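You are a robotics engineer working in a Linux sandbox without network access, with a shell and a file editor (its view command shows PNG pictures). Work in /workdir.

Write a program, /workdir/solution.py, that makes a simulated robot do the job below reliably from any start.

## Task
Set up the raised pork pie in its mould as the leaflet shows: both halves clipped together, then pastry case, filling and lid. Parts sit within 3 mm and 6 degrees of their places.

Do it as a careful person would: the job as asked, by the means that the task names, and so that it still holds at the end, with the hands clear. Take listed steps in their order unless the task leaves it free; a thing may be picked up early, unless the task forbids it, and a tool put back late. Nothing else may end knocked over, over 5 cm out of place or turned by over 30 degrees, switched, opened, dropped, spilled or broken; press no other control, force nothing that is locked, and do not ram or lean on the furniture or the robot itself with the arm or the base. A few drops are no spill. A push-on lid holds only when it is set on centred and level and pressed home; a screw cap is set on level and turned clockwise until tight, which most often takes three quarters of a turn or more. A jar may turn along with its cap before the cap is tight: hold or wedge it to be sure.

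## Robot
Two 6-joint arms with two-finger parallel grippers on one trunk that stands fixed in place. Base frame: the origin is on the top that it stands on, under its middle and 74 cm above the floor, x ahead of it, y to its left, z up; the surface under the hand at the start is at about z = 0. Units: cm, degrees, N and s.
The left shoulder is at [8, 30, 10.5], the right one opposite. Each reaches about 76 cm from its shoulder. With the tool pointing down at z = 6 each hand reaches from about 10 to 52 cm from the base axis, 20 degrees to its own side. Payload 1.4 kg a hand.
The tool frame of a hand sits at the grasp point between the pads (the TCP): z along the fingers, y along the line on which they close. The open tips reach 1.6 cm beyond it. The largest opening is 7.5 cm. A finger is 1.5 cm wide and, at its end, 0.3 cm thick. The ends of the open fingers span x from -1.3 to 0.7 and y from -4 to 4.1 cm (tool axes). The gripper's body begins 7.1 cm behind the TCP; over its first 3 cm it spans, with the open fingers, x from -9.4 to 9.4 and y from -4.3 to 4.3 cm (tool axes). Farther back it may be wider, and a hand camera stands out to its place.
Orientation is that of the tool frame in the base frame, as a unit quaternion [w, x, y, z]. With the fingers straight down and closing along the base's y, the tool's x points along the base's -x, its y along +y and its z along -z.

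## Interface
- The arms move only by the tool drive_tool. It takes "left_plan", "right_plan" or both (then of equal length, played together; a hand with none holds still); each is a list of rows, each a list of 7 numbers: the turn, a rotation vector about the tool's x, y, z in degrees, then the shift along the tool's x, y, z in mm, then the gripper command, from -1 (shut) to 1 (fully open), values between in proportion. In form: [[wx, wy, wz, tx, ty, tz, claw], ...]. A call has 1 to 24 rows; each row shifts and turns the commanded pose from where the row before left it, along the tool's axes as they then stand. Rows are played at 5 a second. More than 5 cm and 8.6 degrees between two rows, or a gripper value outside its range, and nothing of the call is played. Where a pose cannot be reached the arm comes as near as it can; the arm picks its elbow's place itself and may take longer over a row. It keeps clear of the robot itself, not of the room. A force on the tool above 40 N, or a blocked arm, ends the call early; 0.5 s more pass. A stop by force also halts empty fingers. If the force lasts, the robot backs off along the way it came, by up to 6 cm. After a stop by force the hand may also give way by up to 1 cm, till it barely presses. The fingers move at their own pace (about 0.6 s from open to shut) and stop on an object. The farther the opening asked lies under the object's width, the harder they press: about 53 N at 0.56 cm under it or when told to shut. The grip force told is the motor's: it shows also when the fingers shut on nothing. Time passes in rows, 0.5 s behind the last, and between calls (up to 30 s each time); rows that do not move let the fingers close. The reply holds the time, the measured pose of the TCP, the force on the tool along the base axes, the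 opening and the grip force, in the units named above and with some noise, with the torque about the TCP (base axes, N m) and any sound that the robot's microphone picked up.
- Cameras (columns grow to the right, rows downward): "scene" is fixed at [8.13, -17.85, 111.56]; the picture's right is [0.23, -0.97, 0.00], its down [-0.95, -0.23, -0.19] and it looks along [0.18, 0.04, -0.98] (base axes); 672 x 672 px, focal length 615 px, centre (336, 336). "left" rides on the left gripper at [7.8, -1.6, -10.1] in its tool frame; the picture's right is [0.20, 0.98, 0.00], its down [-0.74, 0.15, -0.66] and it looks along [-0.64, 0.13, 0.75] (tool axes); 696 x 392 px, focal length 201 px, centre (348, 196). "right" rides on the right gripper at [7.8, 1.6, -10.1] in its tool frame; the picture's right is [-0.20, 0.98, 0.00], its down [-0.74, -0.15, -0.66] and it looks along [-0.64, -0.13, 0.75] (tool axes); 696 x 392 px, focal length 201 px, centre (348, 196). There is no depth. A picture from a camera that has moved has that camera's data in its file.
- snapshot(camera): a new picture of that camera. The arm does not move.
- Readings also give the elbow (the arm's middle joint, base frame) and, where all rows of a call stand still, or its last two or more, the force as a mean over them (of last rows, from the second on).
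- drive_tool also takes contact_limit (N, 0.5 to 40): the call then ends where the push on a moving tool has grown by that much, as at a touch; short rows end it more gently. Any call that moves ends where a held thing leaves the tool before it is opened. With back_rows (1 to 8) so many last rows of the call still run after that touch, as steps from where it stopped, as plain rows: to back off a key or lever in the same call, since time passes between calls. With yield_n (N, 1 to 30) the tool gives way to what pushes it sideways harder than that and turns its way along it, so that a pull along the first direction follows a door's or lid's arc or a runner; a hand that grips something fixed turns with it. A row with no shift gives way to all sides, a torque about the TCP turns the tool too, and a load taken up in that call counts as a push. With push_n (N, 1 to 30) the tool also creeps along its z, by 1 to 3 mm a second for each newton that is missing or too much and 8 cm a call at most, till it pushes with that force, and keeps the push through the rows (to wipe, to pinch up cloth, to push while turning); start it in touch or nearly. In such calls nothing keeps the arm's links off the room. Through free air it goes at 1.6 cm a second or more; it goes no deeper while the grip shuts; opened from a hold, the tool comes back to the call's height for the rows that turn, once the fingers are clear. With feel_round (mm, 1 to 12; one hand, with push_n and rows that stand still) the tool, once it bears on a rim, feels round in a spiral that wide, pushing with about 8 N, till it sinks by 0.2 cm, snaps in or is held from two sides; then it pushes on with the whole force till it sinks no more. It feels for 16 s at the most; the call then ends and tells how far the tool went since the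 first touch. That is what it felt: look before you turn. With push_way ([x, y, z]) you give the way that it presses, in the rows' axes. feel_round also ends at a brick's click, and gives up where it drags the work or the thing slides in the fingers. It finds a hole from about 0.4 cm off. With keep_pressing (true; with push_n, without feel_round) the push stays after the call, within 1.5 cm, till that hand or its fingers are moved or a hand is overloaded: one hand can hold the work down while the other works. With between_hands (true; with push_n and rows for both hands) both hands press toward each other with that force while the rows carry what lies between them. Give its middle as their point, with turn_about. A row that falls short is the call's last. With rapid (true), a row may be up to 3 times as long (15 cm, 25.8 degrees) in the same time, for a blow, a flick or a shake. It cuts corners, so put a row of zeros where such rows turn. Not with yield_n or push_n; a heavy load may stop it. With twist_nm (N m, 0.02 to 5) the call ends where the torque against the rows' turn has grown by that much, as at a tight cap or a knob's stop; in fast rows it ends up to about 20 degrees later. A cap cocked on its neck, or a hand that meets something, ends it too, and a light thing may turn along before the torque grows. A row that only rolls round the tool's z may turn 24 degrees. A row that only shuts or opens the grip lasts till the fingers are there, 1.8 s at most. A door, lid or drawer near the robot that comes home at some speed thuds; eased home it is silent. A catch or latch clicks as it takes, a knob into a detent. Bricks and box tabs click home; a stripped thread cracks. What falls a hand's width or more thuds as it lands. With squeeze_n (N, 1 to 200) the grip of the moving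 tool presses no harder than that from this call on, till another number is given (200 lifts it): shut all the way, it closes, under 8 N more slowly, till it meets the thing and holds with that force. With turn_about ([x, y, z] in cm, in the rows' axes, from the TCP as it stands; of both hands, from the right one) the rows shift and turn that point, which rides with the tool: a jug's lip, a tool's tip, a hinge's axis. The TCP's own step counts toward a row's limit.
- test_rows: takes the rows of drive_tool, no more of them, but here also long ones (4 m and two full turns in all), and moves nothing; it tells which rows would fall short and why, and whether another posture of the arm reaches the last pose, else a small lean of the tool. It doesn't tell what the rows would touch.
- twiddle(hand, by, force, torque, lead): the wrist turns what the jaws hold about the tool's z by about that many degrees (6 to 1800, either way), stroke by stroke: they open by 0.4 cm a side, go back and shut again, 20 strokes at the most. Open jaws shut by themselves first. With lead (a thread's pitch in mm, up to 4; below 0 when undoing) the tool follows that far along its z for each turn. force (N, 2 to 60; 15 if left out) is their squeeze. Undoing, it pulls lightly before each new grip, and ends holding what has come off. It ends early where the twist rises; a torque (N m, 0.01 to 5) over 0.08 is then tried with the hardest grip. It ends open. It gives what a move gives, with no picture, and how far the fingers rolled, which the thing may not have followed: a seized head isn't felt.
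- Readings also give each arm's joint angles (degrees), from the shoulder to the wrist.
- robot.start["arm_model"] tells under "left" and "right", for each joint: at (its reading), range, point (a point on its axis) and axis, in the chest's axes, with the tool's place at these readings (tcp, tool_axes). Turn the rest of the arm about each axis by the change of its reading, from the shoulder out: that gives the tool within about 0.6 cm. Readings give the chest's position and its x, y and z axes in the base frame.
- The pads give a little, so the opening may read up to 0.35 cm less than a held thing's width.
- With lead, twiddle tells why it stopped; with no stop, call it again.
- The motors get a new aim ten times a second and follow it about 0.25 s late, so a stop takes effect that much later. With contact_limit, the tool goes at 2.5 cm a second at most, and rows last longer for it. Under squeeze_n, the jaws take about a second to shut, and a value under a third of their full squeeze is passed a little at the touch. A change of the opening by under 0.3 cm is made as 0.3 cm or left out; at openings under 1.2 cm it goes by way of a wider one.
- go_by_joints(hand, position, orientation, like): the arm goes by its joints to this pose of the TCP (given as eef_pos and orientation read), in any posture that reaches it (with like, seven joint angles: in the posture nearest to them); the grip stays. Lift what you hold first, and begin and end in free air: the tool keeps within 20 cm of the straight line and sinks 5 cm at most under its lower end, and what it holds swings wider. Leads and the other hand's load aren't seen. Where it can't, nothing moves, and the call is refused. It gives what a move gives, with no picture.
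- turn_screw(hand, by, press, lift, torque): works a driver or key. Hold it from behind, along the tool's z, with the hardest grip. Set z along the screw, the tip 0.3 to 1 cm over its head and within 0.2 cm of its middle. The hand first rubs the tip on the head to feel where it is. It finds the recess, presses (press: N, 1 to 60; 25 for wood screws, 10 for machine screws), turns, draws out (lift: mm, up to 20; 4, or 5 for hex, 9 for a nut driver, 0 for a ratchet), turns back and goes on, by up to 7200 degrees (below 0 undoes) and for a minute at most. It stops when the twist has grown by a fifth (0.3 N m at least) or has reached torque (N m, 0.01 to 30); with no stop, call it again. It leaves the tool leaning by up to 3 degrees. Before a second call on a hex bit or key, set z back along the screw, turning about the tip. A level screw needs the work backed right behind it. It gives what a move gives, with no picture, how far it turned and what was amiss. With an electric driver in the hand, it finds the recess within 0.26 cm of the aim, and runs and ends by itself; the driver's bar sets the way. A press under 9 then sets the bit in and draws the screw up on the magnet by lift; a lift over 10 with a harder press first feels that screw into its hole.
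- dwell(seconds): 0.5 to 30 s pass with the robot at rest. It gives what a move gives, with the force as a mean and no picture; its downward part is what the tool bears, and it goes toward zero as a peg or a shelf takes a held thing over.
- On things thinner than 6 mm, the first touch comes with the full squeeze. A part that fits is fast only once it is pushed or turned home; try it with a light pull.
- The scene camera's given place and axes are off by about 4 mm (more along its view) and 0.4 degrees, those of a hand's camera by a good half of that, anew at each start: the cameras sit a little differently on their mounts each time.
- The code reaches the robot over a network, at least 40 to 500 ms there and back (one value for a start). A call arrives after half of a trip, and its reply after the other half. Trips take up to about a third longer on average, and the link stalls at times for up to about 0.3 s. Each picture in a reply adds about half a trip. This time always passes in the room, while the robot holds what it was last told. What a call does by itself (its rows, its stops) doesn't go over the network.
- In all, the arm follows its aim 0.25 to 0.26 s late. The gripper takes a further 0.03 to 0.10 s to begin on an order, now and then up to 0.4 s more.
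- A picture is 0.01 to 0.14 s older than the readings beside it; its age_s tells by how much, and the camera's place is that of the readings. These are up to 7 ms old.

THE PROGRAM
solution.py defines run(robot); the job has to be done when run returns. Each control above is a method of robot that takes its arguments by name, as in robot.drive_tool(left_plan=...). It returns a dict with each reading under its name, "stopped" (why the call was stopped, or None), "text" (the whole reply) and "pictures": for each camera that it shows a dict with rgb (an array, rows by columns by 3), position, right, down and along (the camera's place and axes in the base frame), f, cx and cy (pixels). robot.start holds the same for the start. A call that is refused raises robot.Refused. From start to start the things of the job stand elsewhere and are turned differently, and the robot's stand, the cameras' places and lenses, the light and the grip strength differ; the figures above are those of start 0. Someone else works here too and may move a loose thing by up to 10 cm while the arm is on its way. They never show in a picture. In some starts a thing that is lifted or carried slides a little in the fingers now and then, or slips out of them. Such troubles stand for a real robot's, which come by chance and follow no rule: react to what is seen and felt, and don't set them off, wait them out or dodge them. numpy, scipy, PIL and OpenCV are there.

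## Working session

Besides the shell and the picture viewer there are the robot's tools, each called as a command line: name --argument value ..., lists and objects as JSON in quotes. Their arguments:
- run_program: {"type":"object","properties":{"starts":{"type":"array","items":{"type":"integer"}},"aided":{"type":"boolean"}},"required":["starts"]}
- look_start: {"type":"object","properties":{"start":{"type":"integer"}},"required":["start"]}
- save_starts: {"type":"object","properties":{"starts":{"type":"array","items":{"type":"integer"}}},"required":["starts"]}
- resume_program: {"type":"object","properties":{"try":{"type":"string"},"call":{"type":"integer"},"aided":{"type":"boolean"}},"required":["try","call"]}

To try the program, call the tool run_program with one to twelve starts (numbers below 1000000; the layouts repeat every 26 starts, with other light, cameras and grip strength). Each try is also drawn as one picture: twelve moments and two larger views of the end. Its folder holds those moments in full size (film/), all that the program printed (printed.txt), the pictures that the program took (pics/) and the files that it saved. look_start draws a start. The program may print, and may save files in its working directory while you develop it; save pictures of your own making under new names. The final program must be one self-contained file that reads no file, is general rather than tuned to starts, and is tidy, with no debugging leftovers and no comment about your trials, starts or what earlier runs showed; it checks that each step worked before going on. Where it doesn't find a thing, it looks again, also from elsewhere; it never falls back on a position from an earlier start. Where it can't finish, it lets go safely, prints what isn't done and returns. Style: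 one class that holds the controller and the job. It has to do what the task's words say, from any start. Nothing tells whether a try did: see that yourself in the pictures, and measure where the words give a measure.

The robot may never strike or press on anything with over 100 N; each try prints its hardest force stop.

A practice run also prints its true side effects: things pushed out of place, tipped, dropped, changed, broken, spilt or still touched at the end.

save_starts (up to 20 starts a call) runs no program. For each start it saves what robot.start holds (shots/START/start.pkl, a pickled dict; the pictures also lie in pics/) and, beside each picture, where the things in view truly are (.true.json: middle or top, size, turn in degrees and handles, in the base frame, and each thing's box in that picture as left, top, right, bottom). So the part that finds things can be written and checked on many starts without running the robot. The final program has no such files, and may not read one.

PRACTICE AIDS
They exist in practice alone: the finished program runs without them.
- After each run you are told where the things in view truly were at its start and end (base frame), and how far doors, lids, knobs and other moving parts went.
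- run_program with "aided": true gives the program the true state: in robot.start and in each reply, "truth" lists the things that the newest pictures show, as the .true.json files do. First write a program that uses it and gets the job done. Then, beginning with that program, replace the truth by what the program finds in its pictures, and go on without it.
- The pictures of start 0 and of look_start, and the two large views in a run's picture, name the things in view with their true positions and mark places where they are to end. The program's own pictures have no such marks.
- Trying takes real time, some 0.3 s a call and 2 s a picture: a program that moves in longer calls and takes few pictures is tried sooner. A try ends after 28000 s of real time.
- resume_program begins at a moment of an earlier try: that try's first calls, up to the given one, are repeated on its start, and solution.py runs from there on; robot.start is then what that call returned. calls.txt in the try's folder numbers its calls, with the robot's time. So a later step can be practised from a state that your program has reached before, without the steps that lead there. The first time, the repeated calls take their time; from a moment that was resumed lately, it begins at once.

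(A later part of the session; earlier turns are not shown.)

```bash
cd /workdir; ls; wc -l src/*.py; cat solution.py; cat dev/inject.json
```

```text
build.sh
dev
fallback_043.py
pics
runs
shots
solution.py
src
start0
stub.py
tools
   223 src/a_geometry.py
   343 src/b_shapes.py
   279 src/c_vision.py
   529 src/d_see.py
   286 src/e_move.py
   226 src/f_plan.py
   444 src/g_job.py
  2330 total
import sys
sys.path.insert(0,'/workdir/dev')
import harness
def run(robot): harness.go(robot)
{"max":30}
```

```bash
cd /workdir; cat src/g_job.py
```

```text
    # ------------------------------------------------------------ handling

    def approach(self, part):
        """Brings a hand over a part, and gives the take; or finds the part in place after all."""
        take = self.choose_take(part)
        for looks in range(4):
            (hand, hover), before = self.lookout(part, take), part.pose
            self.park(self.other(hand))
            hand.opening = WIDEST
            self.travel(hand, hover)
            self.inspect(hand, part)
            if self.is_seated(part):
                return None
            if looks < 2 or np.dot(apart(before, part.pose), (1, 0.1)) > 1:
                take = self.choose_take(part)
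            if not take and self.is_down(part):
                part.placed = True
                return None
            if not take:
                self.give_up_on(part, 'cannot be reached')
            gap, angle = apart(hover, self.lookout(part, take)[1])
            if take.hand is hand and gap < 3.5 and angle < 35:
                hand.opening = take.grip.opening
                self.tried_grips.append(take.grip)
                return take
        raise Setback(f'the {part.kind.name} keeps moving')

    def pick(self, part, take):
        """Takes a part and lifts it."""
        hand = take.hand
        for height in (3, 0):
            self.move_to(hand, self.backed_off(part.pose @ take.on_part, height), pace=1.2)
            before = part.pose
            self.look(hand, self.on_its_own(part))
            if part.support < SURE or apart(before, part.pose)[0] > 1:
                raise Setback(f'the {part.kind.name} is not where it was')
        self.settle(hand, part.pose @ take.on_part, (0.2, 0.2))
        self.look(hand, self.on_its_own(part))
        if apart(hand.pose, part.pose @ take.on_part)[0] > 0.9:
            raise Setback('the hand cannot be lined up')
        self.close_on(hand, part, take.grip)
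        self.move_to(hand, self.backed_off(hand.pose, 3), pace=0.8)
        self.look(hand)

    def close_on(self, hand, part, grip):
        """Shuts the fingers, which centre the part between them, and checks their width."""
        sort = part.kind
        off = inv(hand.pose) @ part.pose @ grip.pose
        self.set_fingers(hand, 0, rows=8, squeeze_n=sort.squeeze)
        if not 0.68 * grip.width < hand.width < grip.width + 0.45:
            raise Setback(f'the fingers missed the {sort.name}')
        hand.part, hand.grip, hand.mesh, hand.support = part, grip, sort.mesh, 0
        hand.sunk = hand.bumped = part.put_in = False
        hand.hold = hand.grasp = (frame(off[:3, 3] * (1, 0, 1), rotvec(off) * (0, 1, 0))
                                  @ inv(grip.pose))

    def let_go(self, hand, extra=1.2):
        """Opens the fingers a little round the part; higher up, if a rim is in their way."""
        self.leave_hand(hand)
        opening = min(max(hand.width, hand.grip.width) + extra, WIDEST)
        self.set_fingers(hand, opening, rows=3)
        for _ in range(3):
            if hand.width < opening - 0.35:
                self.set_fingers(hand, hand.width - 0.4, rows=3)
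                self.dip(hand, -0.6)
                self.set_fingers(hand, opening, rows=3)

    def line_up(self, hand, goal, tolerance, away=UP):
        """Steers the tool to the pose that `goal` gives, looking after each move.

        If the joints will not come to rest just there, it settles for less and less.
        """
        for leniency in (1, 1, 1, 1, 1, 1.5, 2, 2.5, 3, 4):
            if norm(self.misses(hand, hand.pose, goal(), tolerance)).max() < leniency:
                return
            if norm(self.misses(hand, hand.pose, goal(), (0.5, 0.5))).max() > 1:
                self.glide(hand, goal(), pace=0.8)
            else:
                self.settle(hand, goal(), tolerance, away)
            self.watch_mould(hand)
        raise Setback('the hand cannot be lined up')

    def height_over(self, hand, goal):
        """How far the held part's foot is above where it would be with the tool at the goal."""
        return (self.key_points(hand, hand.pose) - self.key_points(hand, goal))[:4, 2].mean()

    def put_aside(self, hand):
        """Stands the held part on the board, to be taken in another way, or else puts it back."""
        part = hand.part
        release = self.good_stopover(part, hand, hand.grip, hand.hold)
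        if release is None:
            release = part.pose
        self.travel(hand, within_reach(hand.arm, shift(z=2.5) @ release @ inv(hand.hold)))
        self.look(hand)
        self.move_to(hand, shift(z=0.7) @ release @ inv(hand.hold), pace=0.6)
        self.look(hand)
        points = apply(hand.pose @ hand.hold, part.kind.points)
        by_its_ends = abs(hand.pose[2, 1]) > 0.6
        gap = 0.15 if by_its_ends else 0.3 if part.kind is FILLING else -0.05
        self.dip(hand, (points[:, 2] - self.ground(points)).min() - gap)
        if by_its_ends:
            self.let_go(hand, 0.7)
            self.move_to(hand, self.drawn_back(hand.pose), pace=0.4)
        else:
            self.let_go(hand)
        landing = levelled(part.pose, 0) if tilt(part.pose) < 45 else part.pose
        part.pose = self.at_rest(part.kind, landing)
        self.glide(hand, within_reach(hand.arm, shift(z=3.5) @ hand.pose), pace=1)

    def slide_in(self, hand, tool):
        """Feels for the plate beside a half's place, then swings the half in by the wrist."""
        outward = (tool() @ hand.hold)[:3, 1]
        for gap in (0.8, 1.4):
            self.line_up(hand, lambda: self.short_of(hand, tool(z=0.6), -gap * outward, WRIST),
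                         (0.25, 0.15), outward + UP)
            floor = self.feel_down(hand, tool(), (0.25, 0.45))
            self.dip(hand, -0.2)
            if floor < 0.3:  # any higher, it has met the boss
                break
            self.watch_mould(hand)
        for press in (0.05, 0.15, 0.25):
            goal = tool(y=-press - 0.1 * len(self.placed(HALF)), z=floor + 0.2)
            self.nudge(hand, self.best_turn(hand, goal, (0.1, 0.5), [WRIST]), outward, free=False)
            self.watch_mould(hand)
            on_seat = inv(tool() @ hand.hold) @ hand.pose @ hand.hold
            flanges = apply(on_seat, [(6, 0, 0), (-6, 0, 0)])
            if flanges[:, 1].max() < 0.13 and abs(flanges[:, 0].mean()) < 0.2:
                break
        self.dip(hand, max(0.15, self.height_over(hand, tool(z=floor)) + 0.1), run_up=0)

    def lower_in(self, hand, tool):
        """Finds the mouth of the held part's place with a short dip, then takes it down."""
        sort = hand.part.kind
        out, probe = 0.25 * (sort is CLIP), sort.mouth - 0.6
        for x, y in ((0, 0), (0, 0), (0, 0.1), (0, -0.1), (0.12, 0), (-0.12, 0)):
            self.line_up(hand, lambda: self.short_of(hand, tool(out + x, y, sort.mouth), -0.6 * UP,
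                                                     SHOULDER), (sort.leeway, 0.2))
            self.feel_down(hand, tool(z=probe), (0, 0.3))
            hand.bumped = True
            self.watch_mould(hand)
            if self.height_over(hand, tool(z=probe)) < 0.3:
                break
            self.dip(hand, -0.7)
            self.watch_mould(hand)
        else:
            raise Setback(f'the {sort.name} does not go in')
        hand.sunk, drop = True, self.drop_of(hand)
        for height in np.linspace(probe, drop, 1 + max(1, round((probe - drop) / 1.8)))[1:]:
            self.glide(hand, tool(out, 0, height), pace=0.4, free=False)
            self.watch_mould(hand)
            if self.height_over(hand, tool(z=height)) > 0.5:
                raise Setback(f'the {sort.name} sticks on its way down')

    @staticmethod
    def drop_of(hand):
        """How high over its place the held part is trimmed: the fingers stay out of any rim."""
        sort = hand.part.kind
        if sort not in (CASE, FILLING):
            return sort.drop
        return sort.mouth + 0.4 - apply(inv(hand.hold), FINGERTIPS)[:, 2].min()

    def held_place(self, hand, x=0.0, z=0.0):
        """The tool's pose with the held part so far from the leaflet's place for it."""
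        place = self.place_near(hand.part.kind, hand.pose @ hand.hold)
        return place @ shift(x, 0, z) @ inv(hand.hold)

    def trim(self, hand):
        """Steers a part that is all but down by the wrist alone, which shoves nothing far.

        A clip is pushed a little too far inward, so that the flanges stop it.
        """
        for _ in range(5):
            goal = self.held_place(hand, -0.08 * (hand.part.kind is CLIP), self.drop_of(hand))
            if self.height_over(hand, goal) < -0.2:
                self.dip(hand, self.height_over(hand, goal))
            elif norm(self.misses(hand, hand.pose, goal, (0.11, 9))).max() > 1:
                turn = self.best_turn(hand, goal, (0.1, 1), [WRIST])
                self.nudge(hand, turn, away=None, free=False, run_up=0)
            else:
                return
            self.watch_mould(hand)

    def seat(self, hand, planned):
        """Carries the held part to its place."""
        part, sort = hand.part, hand.part.kind

        def tool(x=0.0, y=0.0, z=0.0):
            seat = min(self.seats(part), key=lambda seat: apart(seat, planned)[1])
            return seat @ shift(x, y, z) @ inv(hand.hold)

        def above():
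            pose = tool(y=1.1, z=6.4) if sort is HALF else tool(z=sort.mouth + 1.5)
            return within_reach(hand.arm, pose)

        self.travel(hand, above())
        self.watch_mould(hand, anew=True)
        if self.base.support < SURE:
            self.survey()
            self.travel(hand, above())
            self.watch_mould(hand, anew=True)
        self.line_up(hand, above, (0.4, 0.5) if sort is HALF else (1, 1))
        if sort is HALF:
            self.slide_in(hand, tool)
        else:
            self.lower_in(hand, tool)

    def true_up(self, part, take):
        """Shuts the fingers just where a part belongs, which pushes it there from close by."""
        hand = take.hand

        def goal():
            return self.place_near(part.kind, part.pose) @ take.on_part

        for height in (3, 0):
            self.move_to(hand, self.backed_off(goal(), height), pace=1)
            self.watch_mould(hand)
        self.line_up(hand, goal, (0.1, 0.25))
        self.close_on(hand, part, take.grip)
        hand.sunk = True
        self.watch_mould(hand)

    def centre_filling(self, hand, part, view):
        """Pinches the case along the way that it or the filling is off; gives the last picture."""
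        for _ in range(3):
            middles = [one.pose[:3, 3] for one in [part, *self.placed(CASE)]]
            x, y = max(apply(inv(self.base.pose), middles)[:, :2], key=norm)
            if math.hypot(x, y) < 0.18 or not self.is_down(part):
                break
            turn = np.clip((90 - math.degrees(math.atan2(x, y))) % 180 - 90, -33, 33)
            self.pinch_rim(hand, (turn, -turn))
            view = self.draw_off(hand, part)
        return view

    def pinch_rim(self, hand, turns):
        """Shuts the fingers on the case's rim, askew by the first of the turns that is in reach.

        This centres the case between them, and its soft wall centres the filling.
        """
        def goal(turn, height=1.9):
            place = self.place_near(FILLING, hand.pose @ inv(hand.grip.pose))
            return place @ frame(height * UP, turn * UP) @ hand.grip.pose

        obstacles = self.obstacles(hand, self.placed(CASE))
        turn = next((turn for turn in turns if slack(hand.arm, goal(turn)) > 4
                     and self.has_room(hand, goal(turn), WIDEST, obstacles, 0.1)), 0)
        self.set_fingers(hand, WIDEST, rows=3)
        for height, tolerance in ((3.2, (0.18, 0.5)), (1.9, (0.13, 0.13))):
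            self.glide(hand, goal(turn, height), pace=0.8)
            self.watch_mould(hand)
            self.line_up(hand, lambda: goal(turn, height), tolerance)
        for _ in range(2):
            self.set_fingers(hand, 0, rows=8, squeeze_n=4)
            on_the_halves = hand.width > 6.3 + abs(turn) / 50
            self.set_fingers(hand, WIDEST, rows=3)
            if not on_the_halves:
                return
            self.dip(hand, -0.25)

    def draw_off(self, hand, part):
        """Lifts the empty hand off a part, and looks at it."""
        self.move_to(hand, self.backed_off(hand.pose, 4), pace=1)
        return self.inspect(hand, part)

    def leave_in_place(self, hand):
        """Lets go of a part that is in its place, and checks it and the parts before it."""
        part, sort = hand.part, hand.part.kind
        if sort is not HALF:
            self.trim(hand)
        if sort in (CLIP, LID):
            self.dip(hand, max(0.1, self.height_over(hand, self.held_place(hand)) + 0.05), run_up=0)
        self.let_go(hand)
        if sort is LID:  # its soft chimney may have sat nearer to one finger; both now centre it
            for opening in (hand.grip.width + 0.05, hand.opening):
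                self.set_fingers(hand, opening, rows=5)
        part.pose, part.put_in = levelled(part.pose, self.place_near(sort, part.pose)[2, 3]), True
        view = self.draw_off(hand, part)
        if sort is FILLING:
            view = self.centre_filling(hand, part, view)
        for other in self.placed(HALF) + self.placed(CLIP):
            self.check_unmoved(view, other)
        if not self.is_seated(part):
            print('The {} is {:.1f} cm and {:.0f} degrees off its place.'.format(
                sort.name, *self.misfit(part)))
            part.doubts += 1

    def check_unmoved(self, view, part):
        """Has a placed part looked at again if it seems to have been pushed away."""
        self.focus(view, [part])
        found = self.seated_fit(view, part)
        if found.support > 0.35 and found.shown > 0.3:
            part.pose = found.pose
            if not self.is_near_place(part, (0.35 + 0.1 * part.doubts, 6)):
                part.placed, part.doubts = False, part.doubts + 1

    def is_seated(self, part):
        """Counts a part as placed if it is near enough; each correction makes it more lenient."""
        leniency = 1 + 0.25 * max(0, part.doubts - 1)
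        if self.is_near_place(part, leniency * np.array(part.kind.tolerance)):
            part.placed, self.tried_grips = True, []
        return part.placed

    # ------------------------------------------------------------ the steps

    def get_bearings(self):
        """Finds the board roughly, to move the arms clear of it, and then again in full view."""
        view = self.scene_view(anew=True)
        for hand in self.hands:
            self.choose_berth(hand, view)
            self.park(hand)
        self.scene_view(anew=True)

    def survey(self):
        for hand in self.hands:
            self.park(hand)
        self.take_stock(self.scene_view())

    def hunches(self, part):
        """Where to look first for a part that is missing after it left the hand."""
        if part.left_at is None:
            return []
        poses = self.seats(part) if part.put_in or part.kind in FOODS else []
        fallen = self.at_rest(part.kind, levelled(part.left_at, 0))
        poses.insert(len(poses) if self.is_over_base(fallen, 6) else 0, fallen)
        return [pose for pose in poses if not self.is_mirage(part.kind, pose)]

    def hunt(self, part):
        """Looks for a missing part with the arms elsewhere: from above, and from the hands.

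        A hand is rolled a quarter turn, so that its wide picture takes in the arm's own foot.
        """
        for hand, bearing in itertools.product(self.hands, (50, 0, -50)):
            self.park(self.other(hand))
            self.travel(hand, self.beside_foot(hand, bearing) @ spin(z=90))
            self.take_stock(self.scene_view())
            if part.pose is None:
                found = self.search(self.look(hand), part, hand.pose[:3, 3], 25)
                part.pose = found.pose if found and found.rating >= 0.4 else None
            if part.pose is not None:
                return
        self.mirages.clear()
        if part is not self.base and part.put_in:
            print(f'The {part.kind.name} was let go in its place, and shows nowhere else.')
            part.pose, part.placed, part.doubts = self.seats(part)[0], True, 2
        raise Setback(f'the {part.kind.name} is not in sight')

    def to_do(self):
        return [part for part in self.parts if not part.placed]

    def next_part(self):
        """The first part that is not in place, or its twin while that one gives trouble."""
        twins = [part for part in self.to_do() if part.kind is self.to_do()[0].kind]
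        return min(twins, key=lambda part: part.tries // 4)

    def empty_hands(self):
        for hand in self.hands:
            if hand.part:
                self.put_aside(hand)

    def step(self):
        """Takes the next part to its place, or to where it can be taken there from."""
        self.empty_hands()
        self.survey()
        if not self.to_do():
            return
        part = self.next_part()
        if self.base.pose is None:
            self.hunt(self.base)
        if part.pose is None:
            part.pose = next(iter(self.hunches(part)), None)
        if part.pose is None:
            self.hunt(part)
        take = self.approach(part)
        if take and take.truing:
            self.true_up(part, take)
            self.leave_in_place(take.hand)
        elif take:
            self.pick(part, take)
            if take.seat is not None:
                self.fit_in(take)

    def fit_in(self, take):
        """Seats the held part. A mishap may shift halves that are not yet held by both clips."""
        try:
            self.seat(take.hand, take.seat)
        except Setback:
            if len(self.placed(CLIP)) < 2 and self.is_over_base(take.hand.pose, 10):
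                for half in self.placed(HALF):
                    half.placed = False
            raise
        self.leave_in_place(take.hand)

    def back_off(self):
        """Lifts the hands clear after a setback."""
        for hand in self.hands:
            if not hand.part and hand.opening == 0:
                self.set_fingers(hand, hand.width + 1.2)
            if hand.pose[2, 3] < 14:
                way = UP if abs(hand.pose[2, 1]) > 0.6 else self.way_out(hand.pose)
                self.move_to(hand, frame((6 if hand.part else 4) * way) @ hand.pose, pace=0.8)
            hand.sunk = False

    def set_down(self):
        """Lowers what is still held straight down, as far as there is room, and lets it go."""
        for hand in self.hands:
            if hand.part:
                obstacles, goal = self.obstacles(hand), hand.pose
                while min(self.load_clearance(hand.mesh, goal @ hand.hold, obstacles),
                          self.clearance(hand, goal, hand.width + 1.2, obstacles)) > 0.4:
                    goal = shift(z=-0.2) @ goal
                self.move_to(hand, goal, pace=0.8)
                self.let_go(hand)
        self.back_off()

    def attempt(self, action):
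        """Does something; after a setback, backs off and gives False."""
        try:
            action()
            return True
        except (Setback, np.linalg.LinAlgError) as setback:
            print(f'Setback: {setback}.')
            if action != self.back_off:
                self.attempt(self.back_off)
            return False

    def insist(self, action):
        return any(self.attempt(action) for _ in range(3))

    def run(self):
        self.insist(self.get_bearings)
        while self.board is not None and self.to_do() and self.next_part().tries < 20:
            self.next_part().tries += 1
            self.attempt(self.step)
            if not self.to_do():
                self.insist(self.survey)
        if self.board is not None and self.to_do():
            if not self.insist(self.empty_hands):
                self.insist(self.set_down)
            self.insist(self.survey)
        left = ', '.join(part.kind.name for part in self.to_do())
        print(f'Not in place: {left}.' if left else 'The pie is set up.')


def run(robot):
    PieMaker(robot).run()
```

```bash
cd /workdir; cat src/d_see.py
```

```text
# ---------------------------------------------------------------- the job

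PEGS = [shift(-13, -9.5, BOARD_TOP), shift(13, -9.5, BOARD_TOP)]  # on the board, as the clips stand
PLATE, BOSS, REST = 0.3, 0.4, 0.8  # heights of the base's plate, the boss on it and the lid's rest
LID_REST = shift(20, -0.5, BOARD_TOP + REST)
BOARD_POINTS = np.vstack([surface_points(solid(*pieces), spacing) for spacing, pieces in [
    (0.5, [block(x - 0.4, x + 0.4, -9.8, -9.2, 1.5, 3.5) for x in (-13, 13)]),
    (0.8, [block(17.5, 22.5, -2, 1, 1.5, 2.3)]),
    (0.8, [block(-28, 28, y, y + 0.01, 1.49, 1.5) for y in (-14, 14)]),
    (0.8, [block(x, x + 0.01, -14, 14, 1.49, 1.5) for x in (-28, 28)])]])
POLE_POINTS, FOOT_POINTS, LINK_POINTS = (
    surface_points(mesh, 2.0) for mesh in (POLE, FOOT, solid(block(-5.5, 5.5, -5.5, 5.5, -5, 30))))
FOODS = (CASE, FILLING, LID)
PLACES = {HALF.name: shift(z=PLATE), CLIP.name: shift(x=6.15, z=PLATE),  # on the base, or opposite
          CASE.name: shift(z=PLATE + BOSS), FILLING.name: shift(z=PLATE + BOSS + 0.6),
          LID.name: shift(z=PLATE + BOSS + 5.6 - LID.mouth)}
BERTHS = (100, 115, 130)  # bearings at which an arm may be parked
RESTING = (0.6, 0.6, 0.03, 0.4, 0.4, 8)  # spreads of a pose: cm along and degrees about x, y, z
CLOSE = (0.3, 0.3, 0.04, 1, 1, 4)
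LOOSE = (0.3, 0.3, 0.3, 4, 4, 4)
ASKEW = (1, 1, 1, 12, 12, 12)
FLAT = (0.3, 0.3, 0.01, 0.05, 0.05, 3)
TURNING = (0.3, 0.3, 0.01, 0.05, 0.05, 10)
WIDE = (0.6, 0.6, 0.01, 0.05, 0.05, 5)
SNUG = (0.04, 0.04, 0.01, 0.05, 0.05, 0.5)
FIXED = np.full(6, 1e-3)
SURE, LIKELY = 0.3, 0.37  # ratings from which a thing counts as seen: where expected, and anywhere
EXACT = (1.5, 1, 1)  # edge searches: their reach in pixels, round by round
NEAR = (3, 2, 1.5, 1, 1, 1)
FAR = (8, 6, 4, *NEAR)


class Setback(Exception):
    """A step did not work; the job looks again and goes on from what it finds."""


class PieMaker:
    """Drives the two arms and does the job."""

    def __init__(self, robot):
        self.robot = robot
        self.gains = {camera: white_balance(picture['rgb'])
                      for camera, picture in robot.start['pictures'].items()}
        self.hands = [self.new_hand(side) for side in ('right', 'left')]
        self.board = None
        self.tried_grips = []  # on the part that is next
        self.mirages = []  # (kind, place) of what a closer look did not bear out
        self.base = Record(kind=BASE, pose=None, placed=False)
        self.parts = [Record(kind=sort, pose=None, placed=False, tries=0, doubts=0, put_in=False,
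                             left_at=None, fell=None)
                      for sort in (HALF, HALF, CLIP, CLIP, CASE, FILLING, LID)]

    def new_hand(self, side):
        """An arm's state. True joints = read + offset; read joints settle at aim + sag."""
        start = self.robot.start
        hand = Record(side=side, arm=arm_geometry(start, side), offset=np.zeros(6), sag=np.zeros(6),
                      usual_sag=np.zeros(6), opening=WIDEST, part=None, sunk=False, bumped=False,
                      mounts=[], sightings=[])
        self.take_readings(hand, start)
        hand.aim, hand.berth = hand.read.copy(), self.beside_foot(hand, BERTHS[1])
        camera = view_of(start['pictures'][side], self.gains[side])
        hand.mount = hand.given_mount = inv(hand.pose) @ camera.pose
        self.calibrate_mount(hand, camera)
        return hand

    def other(self, hand):
        return self.hands[hand is self.hands[0]]

    def take_readings(self, hand, reply):
        pose, orientation = frame(reply[hand.side + '_eef_pos']), reply[hand.side + '_orientation']
        pose[:3, :3] = Rotation.from_quat(np.roll(orientation, -1)).as_matrix()
        hand.read = joints_for(hand.arm, pose)
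        hand.pose = tool_at(hand.arm, hand.read + hand.offset)
        hand.width = reply[hand.side + '_gripper_width']

    # ------------------------------------------------------------ seeing

    def snapshot(self, camera):
        return view_of(self.robot.snapshot(camera=camera)['pictures'][camera], self.gains[camera])

    def ground(self, points):
        """Height of the table, the board, the lid's rest or the base under each point."""
        heights = BOARD_TOP * (np.abs(apply(inv(self.board), points)[..., :2]) < (28, 14)).all(-1)
        on_rest = apply(inv(self.board @ LID_REST), points)[..., :2]
        heights += REST * (np.abs(on_rest) < (2.5, 1.5)).all(-1)
        if self.base.pose is not None:
            on_base = apply(inv(self.base.pose), points)[..., :2]
            heights += PLATE * (np.abs(on_base) < (8, 4.5)).all(-1)
            heights += BOSS * (norm(on_base / (4.3, 2.9)) < 1)
        return heights

    def standing(self, leave_out=()):
        """The parts that are known and not in a hand."""
        return [part for part in [self.base] + self.parts if part.pose is not None
                and not any(part is other for other in [*leave_out, *(h.part for h in self.hands)])]

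    def robot_covers(self, looking=None):
        """Rough shapes of the arms and the camera's pole, for what they hide."""
        covers = [(POLE, np.eye(4))]
        for hand in self.hands:
            pieces = self.arm_covers(hand, hand.read + hand.offset)
            covers += pieces[:3] if hand is looking else pieces
        return covers

    def arm_covers(self, hand, joints):
        upper, fore, _, tool = links_at(hand.arm, joints)
        foot = frame(hand.arm.foot)
        return ([(FOOT_PLATE, foot), (FOOT, foot), (UPPER_ARM, upper), (FOREARM, fore)]
                + [(mesh, tool @ at) for mesh, at in self.hand_covers(hand)])

    @staticmethod
    def hand_covers(hand):
        return [(HAND_COVER, np.eye(4))] + [(cover, shift(y=side * (hand.width / 2 - 0.05)))
                                            for side, cover in FINGER_COVERS.items()]

    def focus(self, view, parts):
        """Lets all but these parts count as hiding what is behind them."""
        view.blockers = view.covers + [(part.kind.mesh, part.pose) for part in self.standing(parts)]
        view.mask = None

    def find_board(self, view):
        """The red board's pose from a picture, or None."""
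        red = cv2.morphologyEx((is_red(view.image) > 0.9).astype(np.uint8), cv2.MORPH_OPEN,
                               np.ones((7, 7)))
        count, labels, stats, _ = cv2.connectedComponentsWithStats(red)
        if count < 2:
            return None
        areas = stats[1:, cv2.CC_STAT_AREA]
        rows, columns = np.nonzero(np.isin(labels, 1 + np.flatnonzero(areas > 0.06 * areas.max())))
        rays = np.c_[(np.c_[columns, rows] - view.centre) / view.focal, np.ones(len(rows))]
        rays = rays @ view.pose[:3, :3].T
        points = view.pose[:3, 3] + rays * (BOARD_TOP - view.pose[2, 3]) / rays[:, 2:]
        centre, size, angle = cv2.minAreaRect(points[:, :2].astype(np.float32))
        angle = (angle + 90 * (size[0] < size[1])) % 180 - 180
        guesses = [frame((*centre, 0), (0, 0, angle + turn)) @ shift(x, y) for turn in (0, -4, 4)
                   for x in (0, max(size) / 2 - 28, 28 - max(size) / 2)
                   for y in (0, min(size) / 2 - 14, 14 - min(size) / 2)]
        bodies = [body(BOARD_ROUGH, guess, (3, 3, 1, 0.3, 0.3, 5)) for guess in guesses]
        for one in bodies:
            fit(view, [one], (8, 6, 4, 3, 2, 1.5))
        best = max(bodies, key=lambda one: one.support)
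        return levelled(best.pose, 0) if best.support > 0.25 else None

    def register(self, view, unsure):
        """Corrects the camera's pose by the board; gives the board's fit."""
        self.focus(view, [self.base] if self.base.pose is not None else [])
        reaches = np.maximum(2.5, unsure * np.array([16, 12, 9, 6, 4, 3]))
        fit(view, [body(BOARD_ROUGH, self.board, FIXED)], reaches, view.camera)
        board = body(BOARD, self.board, FIXED)
        fit(view, [board], (2, 1.5, 1), view.camera)
        return board

    def pin_down(self, view):
        """The board's long edges leave the camera free along them; the mould pins it down."""
        marks = [self.base] + [part for part in self.parts if part.placed]
        self.focus(view, marks)
        found, tries = view.pose, []
        for along in np.arange(-3, 3.1, 0.6):
            view.pose = view.camera.pose = frame(along * self.board[:3, 0]) @ found
            bodies = [body(part.kind.mesh, part.pose, SNUG) for part in marks]
            bodies.append(body(BOARD, self.board, FIXED))
            fit(view, bodies, (4, 2.5, 1.5, 1), view.camera)
            merit = sum((one.agreement - 0.25).sum() for one in bodies)
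            tries.append((merit - 3 * apart(found, view.pose)[0] ** 2, view.pose))
        view.pose = view.camera.pose = max(tries, key=lambda entry: entry[0])[1]

    def follow(self, view, parts, doubt, searches):
        """Fits parts along with the board and the camera, by the best of some edge searches."""
        self.focus(view, parts)
        start, tries = view.pose, []
        for reaches in searches:
            view.pose = view.camera.pose = start
            bodies = [body(part.kind.mesh, part.pose, doubt) for part in parts]
            bodies.append(body(BOARD, self.board, FIXED))
            fit(view, bodies, reaches, view.camera)
            tries.append((sum(one.support for one in bodies), view.pose, bodies))
        _, view.pose, bodies = max(tries, key=lambda entry: entry[0])
        view.camera.pose = view.pose
        for part, found in zip(parts, bodies):
            part.support, part.shown = found.support, found.shown
            if found.support > 0.25 and found.shown > 0.12:
                self.relocate(part, found.pose)

    def relocate(self, part, pose):
        """Notes a new pose of a thing. What is on the base goes with it."""
        if part is self.base and part.pose is not None:
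            for other in self.standing([part]):
                if other.placed or self.is_down(other):
                    other.pose = pose @ inv(part.pose) @ other.pose
        part.pose = pose

    def scene_view(self, anew=False):
        view = self.snapshot('scene')
        view.blockers = view.covers = self.robot_covers()
        if anew:
            board = self.find_board(view)
            if board is None:
                raise Setback('the board is not in sight')
            self.board = board
        view.camera = body(BOARD, view.pose, (0.7, 0.7, 0.7, 0.5, 0.5, 0.5), view.pose)
        self.register(view, 0.4)
        return view

    def at_rest(self, sort, pose):
        """Where a thing that is let down at this pose comes to rest."""
        if sort is BASE:
            return levelled(pose, BOARD_TOP)
        for turn in range(5):
            if is_flat(pose):
                pose = laid_flat(pose, apply(pose, sort.centre))
            points = apply(pose, sort.points)
            ground = self.ground(points)
            lifts = ground - points[:, 2]
            pose = shift(z=lifts.max()) @ pose
            if turn == 4 or (is_flat(pose) and np.ptp(ground) == 0):
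                break
            centre = apply(pose, sort.centre)
            planes = ConvexHull(np.c_[points[:, :2] - centre[:2], lifts][lifts > lifts.max() - 2],
                                qhull_options='QJ').equations
            planes = planes[planes[:, 2] > 0.8]
            normal = planes[np.argmin(-planes[:, 3] / planes[:, 2]), :3] if len(planes) else UP
            if normal[2] > 0.9999:
                break
            pose = swung(pose, centre, UP, normal)
        return pose @ sort.flips[-1] if pose[2, 2] < -0.5 else pose

    def resting_fit(self, view, sort, guesses):
        """The best fit of a resting thing near one of the guesses, also tipped over the edge."""
        poses = []
        for guess in guesses:
            centre = apply(guess, sort.centre)
            flat = laid_flat(guess, centre)
            place = apply(inv(self.board), centre)[:2]
            outward = self.board[:3, :2] @ (np.sign(place) * (np.abs(place) > (26.5, 12.5)))
            for start in (flat, guess, frame(outward) @ flat, frame(-outward) @ flat):
                pose = self.at_rest(sort, start)
                if all(np.dot(apart(pose, other), (2, 0.25)) > 1 for other in poses):
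                    poses.append(pose)
        fits = sorted((rated_fit(view, sort, pose, RESTING, 0.7) for pose in poses),
                      key=lambda found: -found.rating)
        poses = [self.at_rest(sort, found.pose) for found in fits[:3]]
        return max((rated_fit(view, sort, pose, FLAT if is_flat(pose) else CLOSE, 0.35)
                    for pose in poses), key=lambda found: found.rating)

    def search(self, view, part, centre, radius):
        """Looks for a part all round a point; gives its best fit, or None."""
        spots = apply(self.board, [(3.625 * x, 3.75 * y, 0) for x in range(-14, 15)
                                   for y in range(-8, 5)])
        spots = spots[(spots[:, 0] > 8) & (np.abs(spots - centre)[:, :2] < radius + 2).all(1)]
        spots[:, 2] = self.ground(spots)
        self.focus(view, [part])
        spots = spots[in_sight(view, spots + (0, 0, 3), view.covers)]
        if not len(spots):
            return None
        floors = [(BOARD_ROUGH, self.board)]
        if part is not self.base and self.base.pose is not None:
            floors += [(PLATE_MESH, self.base.pose), (BOSS_MESH, self.base.pose)]
        known = [(mesh, pose) for mesh, pose in view.blockers if mesh is not PLATE_MESH]
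        view.mask, best = unexplained(view, known, floors), None
        for spacing in (3.6, 1.2):
            guesses = likely_poses(view, part.kind, spots, spacing, self.at_rest,
                                   8 if radius > 8 else 4)
            guesses = [pose for pose in guesses if not self.is_mirage(part.kind, pose)]
            if not guesses:
                break
            found = self.resting_fit(view, part.kind, guesses)
            best = found if not best or found.rating > best.rating else best
            if best.rating > 0.55:
                break
            spots = np.vstack([apply(pose, part.kind.centre) + square_grid(1.2, 1.2)
                               for pose in guesses[:3 if radius > 8 else 1]])
            spots[:, 2] = self.ground(spots)
        return best

    def is_mirage(self, sort, pose):
        return any(other is sort and norm(apply(pose, sort.centre) - place) < 2.5
                   for other, place in self.mirages)

    def first_guess(self, part):
        """Where the board has a place for a part, else None."""
        if part.kind is CLIP:
            return self.board @ PEGS[part is self.parts[3]]
        if part.kind is LID:
            return self.board @ LID_REST
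        return self.board @ shift(z=BOARD_TOP) if part.kind is BASE else None

    def take_stock(self, view):
        """Checks everything in a picture, and searches for what is missing."""
        loose = [part for part in [self.base] + self.to_do()[::-1]
                 if not self.is_down(part) and not any(part is hand.part for hand in self.hands)]
        missing = []
        for part in loose:
            guess = part.pose if part.pose is not None else self.first_guess(part)
            self.focus(view, [part])
            found = guess is not None and rated_fit(view, part.kind, guess, RESTING, 0.4)
            if found and found.rating >= SURE:
                if part.pose is None or apart(part.pose, found.pose)[0] > 0.8:
                    self.relocate(part, found.pose)
            elif part.pose is None or found.shown > 0.7:
                missing.append(part)
                if part is not self.base:
                    part.pose = None
        for part in missing:
            found = self.search(view, part, self.board[:3, 3], 44)
            if found and found.rating >= LIKELY:
                self.relocate(part, found.pose)
        for part in self.parts:
            if part.placed and part.kind is not FILLING and part.doubts < 2:
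                self.check_stay(view, part)

    def check_stay(self, view, part):
        """Has a placed part looked at again if it shows better somewhere else."""
        self.focus(view, [part])
        here = rated_fit(view, part.kind, part.pose, FLAT, 0.2)
        if here.support > 0.55 or here.shown < 0.18:
            return
        stray = self.search(view, part, part.pose[:3, 3], 14)
        if (stray and stray.rating > max(0.4, 1.2 * here.support)
                and norm(apply(stray.pose - part.pose, part.kind.centre)) > 1):
            print(f'The {part.kind.name} seems to have left its place.')
            part.placed, part.doubts = False, part.doubts + 1

    def look(self, hand, *stages):
        """Takes a picture from a hand, and updates the hand and what it holds.

        Each stage, given as (parts, doubt, searches), then updates the poses of those parts.
        """
        view = self.snapshot(hand.side)
        view.pose = hand.pose @ hand.mount
        view.covers = self.robot_covers(looking=hand)
        if hand.part is None and hand.width > 5 and len(hand.mounts) < 5:
            self.calibrate_mount(hand, view)
        view.riders = [(mesh, inv(hand.mount) @ at) for mesh, at in self.hand_covers(hand)]
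        if hand.part:
            self.check_hold(hand, view)
            view.riders.append((hand.mesh, inv(hand.mount) @ hand.hold))
        moved = np.abs(hand.read - hand.sightings[-1][0]).max() if hand.sightings else math.inf
        unsure = 0.25 + 0.75 * ramp(moved, 3, 40)
        view.camera = body(BOARD, view.pose, unsure * np.array([1, 1, 1, 3.5, 3.5, 3.5]),
                           hand.pose @ shift(z=-13))
        support = self.register(view, unsure).support
        if unsure > 0.5 and self.is_over_base(hand.pose, 11):
            self.pin_down(view)
        for parts, doubt, searches in stages:
            if parts:
                self.follow(view, parts, doubt, searches)
        self.locate(hand, view.pose @ inv(hand.mount))
        if support > SURE:
            self.learn_errors(hand)
        return view

    @staticmethod
    def learn_errors(hand):
        """Notes how the readings are off in this posture, to foresee that in others."""
        arm = hand.arm
        error = (hand.pose - tool_at(arm, hand.read))[:3, 3]
        hand.sightings.append((hand.read, hand.offset, error))
        arm.stretch = span_at(arm, hand.read + hand.offset) - span_at(arm, hand.read)
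        arm.bias = joints_for(arm, hand.pose, arm.stretch) - hand.read

    def is_over_base(self, pose, radius):
        return self.base.pose is not None and norm((pose - self.base.pose)[:2, 3]) < radius

    @staticmethod
    def locate(hand, pose):
        """Notes where the tool truly is."""
        hand.pose, hand.offset = pose, joints_for(hand.arm, pose) - hand.read

    def watch_mould(self, hand, anew=False):
        """Looks from a hand at the base, and at the halves and the case if they are on it."""
        self.look(hand, ([self.base], WIDE, [NEAR, FAR]) if anew else ([self.base], FLAT, [NEAR]),
                  ([self.base] + self.placed(HALF) + self.placed(CASE), SNUG, [EXACT]))

    @staticmethod
    def on_its_own(part):
        """The stage of a look that follows one loose part."""
        return [part], FLAT if is_flat(part.pose) else CLOSE, [NEAR, FAR]

    def calibrate_mount(self, hand, view):
        """Finds where the camera sits on the hand from the outlines of the open fingers."""
        view.pose = hand.mount
        fingers = [body(FINGERS[side], shift(y=side * hand.width / 2), FIXED)
                   for side in (1, -1)]
        view.blockers = [(HAND_COVER, shift(z=1.9))]
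        fit(view, fingers, (4, 3, 2, 1.5, 1, 1),
            body(BOARD, hand.given_mount, (0.2, 0.15, 0.4, 0.1, 0.1, 0.1), view.pose, view.pose))
        if min(finger.support for finger in fingers) > (0.4 if hand.mounts else 0.3):
            hand.mounts.append(view.pose[:3, 3])
            hand.mount = hand.given_mount.copy()
            hand.mount[:3, 3] = np.median(hand.mounts, axis=0)
        view.pose = hand.pose @ hand.mount

    def check_hold(self, hand, view):
        """Measures how the part sits in the fingers, where it may have twisted or slid down."""
        sort, pads = hand.part.kind, hand.pose @ shift(x=-0.5, z=0.8)
        view.blockers = [(part.kind.mesh, part.pose) for part in self.standing()]
        if sort.squeeze < 10:
            ratio = (hand.width + 0.08) / hand.grip.width
            hand.mesh = squashed(sort.mesh, hand.grasp[1, :3], ratio)

        def attempt(origin, drop=0.0, swing=0.0, roll=0.0, twist=(0, 0, 0)):
            slide = frame(-drop * self.way_out(hand.pose)) @ pads @ spin(y=swing) @ inv(pads)
            slide = turned_about(slide, pads[:3, 3], roll * self.way_out(hand.pose))
            held = body(hand.mesh, slide @ origin.guess, sort.play, pads,
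                        start=pads @ spin(*twist) @ inv(pads) @ slide @ origin.pose)
            fit(view, [held], (2.5, 1.5, 1, 1))
            held.slip = origin.slip + abs(drop) + abs(swing) / 4 + abs(roll) / 8
            strain = rotvec(inv(pads) @ held.pose @ inv(held.guess) @ pads) / sort.play[3:]
            telling = 0.15 + ramp(np.abs(held.rates[:, 2]), 1, 6)
            held.merit = (telling @ (held.agreement - 0.2) * (0.93 if held.slip else 1)
                          - 0.8 * held.slip - 0.3 * strain @ strain)
            return held

        def best(origin, changes):
            return max([origin] + [attempt(origin, **change) for change in changes],
                       key=lambda held: held.merit)

        drops = [dict(drop=drop) for drop in (-0.3, 0.25, -0.6, 0.5, 0.75, 1, 1.25, 1.5, 1.8)]
        twists = [dict(twist=way * turn) for turn in np.diag(sort.play[3:]) for way in (1.3, -1.3)]
        if sort in (CASE, FILLING):
            twists += [dict(roll=-5.5), dict(roll=5.5)]
        held = attempt(Record(guess=hand.pose @ hand.grasp, pose=hand.pose @ hand.hold, slip=0))
        held = best(held, twists if hand.sunk else twists + drops)
        if (hand.bumped or held.slip) and not hand.sunk and sort is not FILLING:
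            held = best(held, [dict(swing=swing, drop=drop) for swing in (-12, -8, -4, 4, 8, 12)
                               for drop in (0, -0.3)])
        held = best(held, twists if hand.sunk else twists + drops[:2])
        hand.support = held.support
        if held.support > 0.2:
            hand.hold, hand.grasp = inv(hand.pose) @ held.pose, inv(hand.pose) @ held.guess

    def is_near_place(self, part, limits):
        return (part is not self.base and part.pose is not None and self.base.pose is not None
                and np.less(self.misfit(part), limits).all())

    def is_at_mould(self, part):
        return self.is_near_place(part, (6, 45) if part.kind in FOODS else (3, 25))

    def is_down(self, part):
        """Whether a part has gone into its place, even if it is a little off."""
        return self.is_near_place(part, (0.7, 10))

    def seated_fit(self, view, part):
        """The best fit of a part that is half hidden in its place, or perched above it."""
        sort, place = part.kind, self.place_near(part.kind, part.pose)

        def best(starts, doubt, reach):
            fits = [rated_fit(view, sort, start, doubt, reach) for start in starts]
            return max(fits, key=lambda one: one.support * one.tinted * min(one.shown, 0.35))

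        starts = [place @ shift(*by) for by in ((0, 0), (0.3, 0), (-0.3, 0), (0, 0.3), (0, -0.3))]
        down = best([levelled(part.pose, place[2, 3]), *starts], FLAT, 0.2)
        if sort not in FOODS and down.support < 0.5 and down.shown > 0.25:
            outward = (0, 0.5, 0) if sort is HALF else (0.5, 0, 0)
            starts = [place @ frame(aside + outward, (0, 0, yaw)) for aside in square_grid(1, 0.5)
                      for yaw in (-12, -6, 0, 6, 12)]
            astray = best(starts, FLAT, 0.2)
            down = astray if astray.support > 1.28 * down.support and astray.shown > 0.35 else down
        starts = [shift(z=up) @ down.pose for up in (0.7, 1.5, 2.5)]
        perched = best([part.pose, *starts], LOOSE, 0.4)
        found = perched if perched.support > max(1.3 * down.support, 0.42) else down
        found.rating = (found.support + sort.allowance) * found.tinted ** 2
        return found

    @staticmethod
    def askew_fit(view, sort, pose, height):
        """The best fit of a thing that is caught on something up to a height above this pose."""
        middle = apply(pose, sort.mesh.middle)
        starts = [frame(aside + up * UP) @ turned_about(pose, middle, turn)
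                  for aside in square_grid(1.5, 1.5) for up in np.arange(1, height + 1.1, 1.4)
                  for turn in square_grid(18, 18)]
        for doubt, reach, count in ((ASKEW, 0.9, 16), (ASKEW, 0.7, 5), (LOOSE, 0.4, 1)):
            fits = sorted((rated_fit(view, sort, start, doubt, reach) for start in starts),
                          key=lambda found: -found.rating)
            starts = [found.pose for found in fits[:count]]
        return fits[0]

    def facing_fit(self, view, part, pose):
        """The best fit of a clip, whose outline is much the same however it is turned."""
        known = self.first_guess(part) if part.left_at is None else part.left_at

        def merit(found):
            gap, angle = apart(known, found.pose)
            return found.support + clip_looks(view, found.pose) + 0.15 * (gap < 1 and angle < 15)

        if tilt(pose) < 45:
            turn = heading(known) - heading(pose)
            poses = [pose @ spin(z=turn + yaw) for yaw in range(0, 360, 20)]
        else:
            poses = [pose @ end @ spin(z=roll) for end in (np.eye(4), shift(z=5.6) @ spin(y=180))
                     for roll in range(0, 360, 90)]
            poses = [set_on(CLIP.mesh, other, lowest(CLIP.mesh, pose)) for other in poses]
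        return max((rated_fit(view, CLIP, other, TURNING, 0.3) for other in poses), key=merit)

    def inspect(self, hand, part):
        """Finds a part in a close picture, also if it has been moved or has fallen."""
        sort = part.kind
        at_mould = self.is_at_mould(part) and (part.put_in or sort is not HALF)
        view = self.look(hand, ([self.base] if at_mould else [], FLAT, [NEAR, FAR]))
        self.focus(view, [part])
        found = first = (self.seated_fit(view, part) if at_mould
                         else self.resting_fit(view, sort, [part.pose]))
        searches = [(0.5, lambda: self.search(view, part, part.pose[:3, 3], 3)),
                    (0.4, lambda: rated_fit(view, sort, part.pose, LOOSE, 0.6)),
                    (0.5, lambda: at_mould and sort in FOODS and self.askew_fit(
                        view, sort, self.place_near(sort, part.pose), sort.mouth)),
                    (0.4, lambda: self.search(view, part, part.pose[:3, 3], 12)),
                    (0.4, lambda: not at_mould and self.askew_fit(view, sort, found.pose, 0))]
        for enough, search in searches:
            other = found.rating < enough and search()
            if other and other.rating > 1.15 * found.rating:
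                found = other
        if found.rating < SURE:
            self.give_up_on(part, 'is not where it was')
        part.pose = found.pose
        if found is not first or not at_mould:
            if sort is CLIP:
                part.pose = self.facing_fit(view, part, part.pose).pose
            self.follow(view, *self.on_its_own(part))
            self.locate(hand, view.pose @ inv(hand.mount))
        return view

    def give_up_on(self, part, reason):
        """Drops what was taken for a part, so that the next search looks elsewhere first."""
        self.mirages.append((part.kind, apply(part.pose, part.kind.centre)))
        part.pose = None
        raise Setback(f'the {part.kind.name} {reason}')
```

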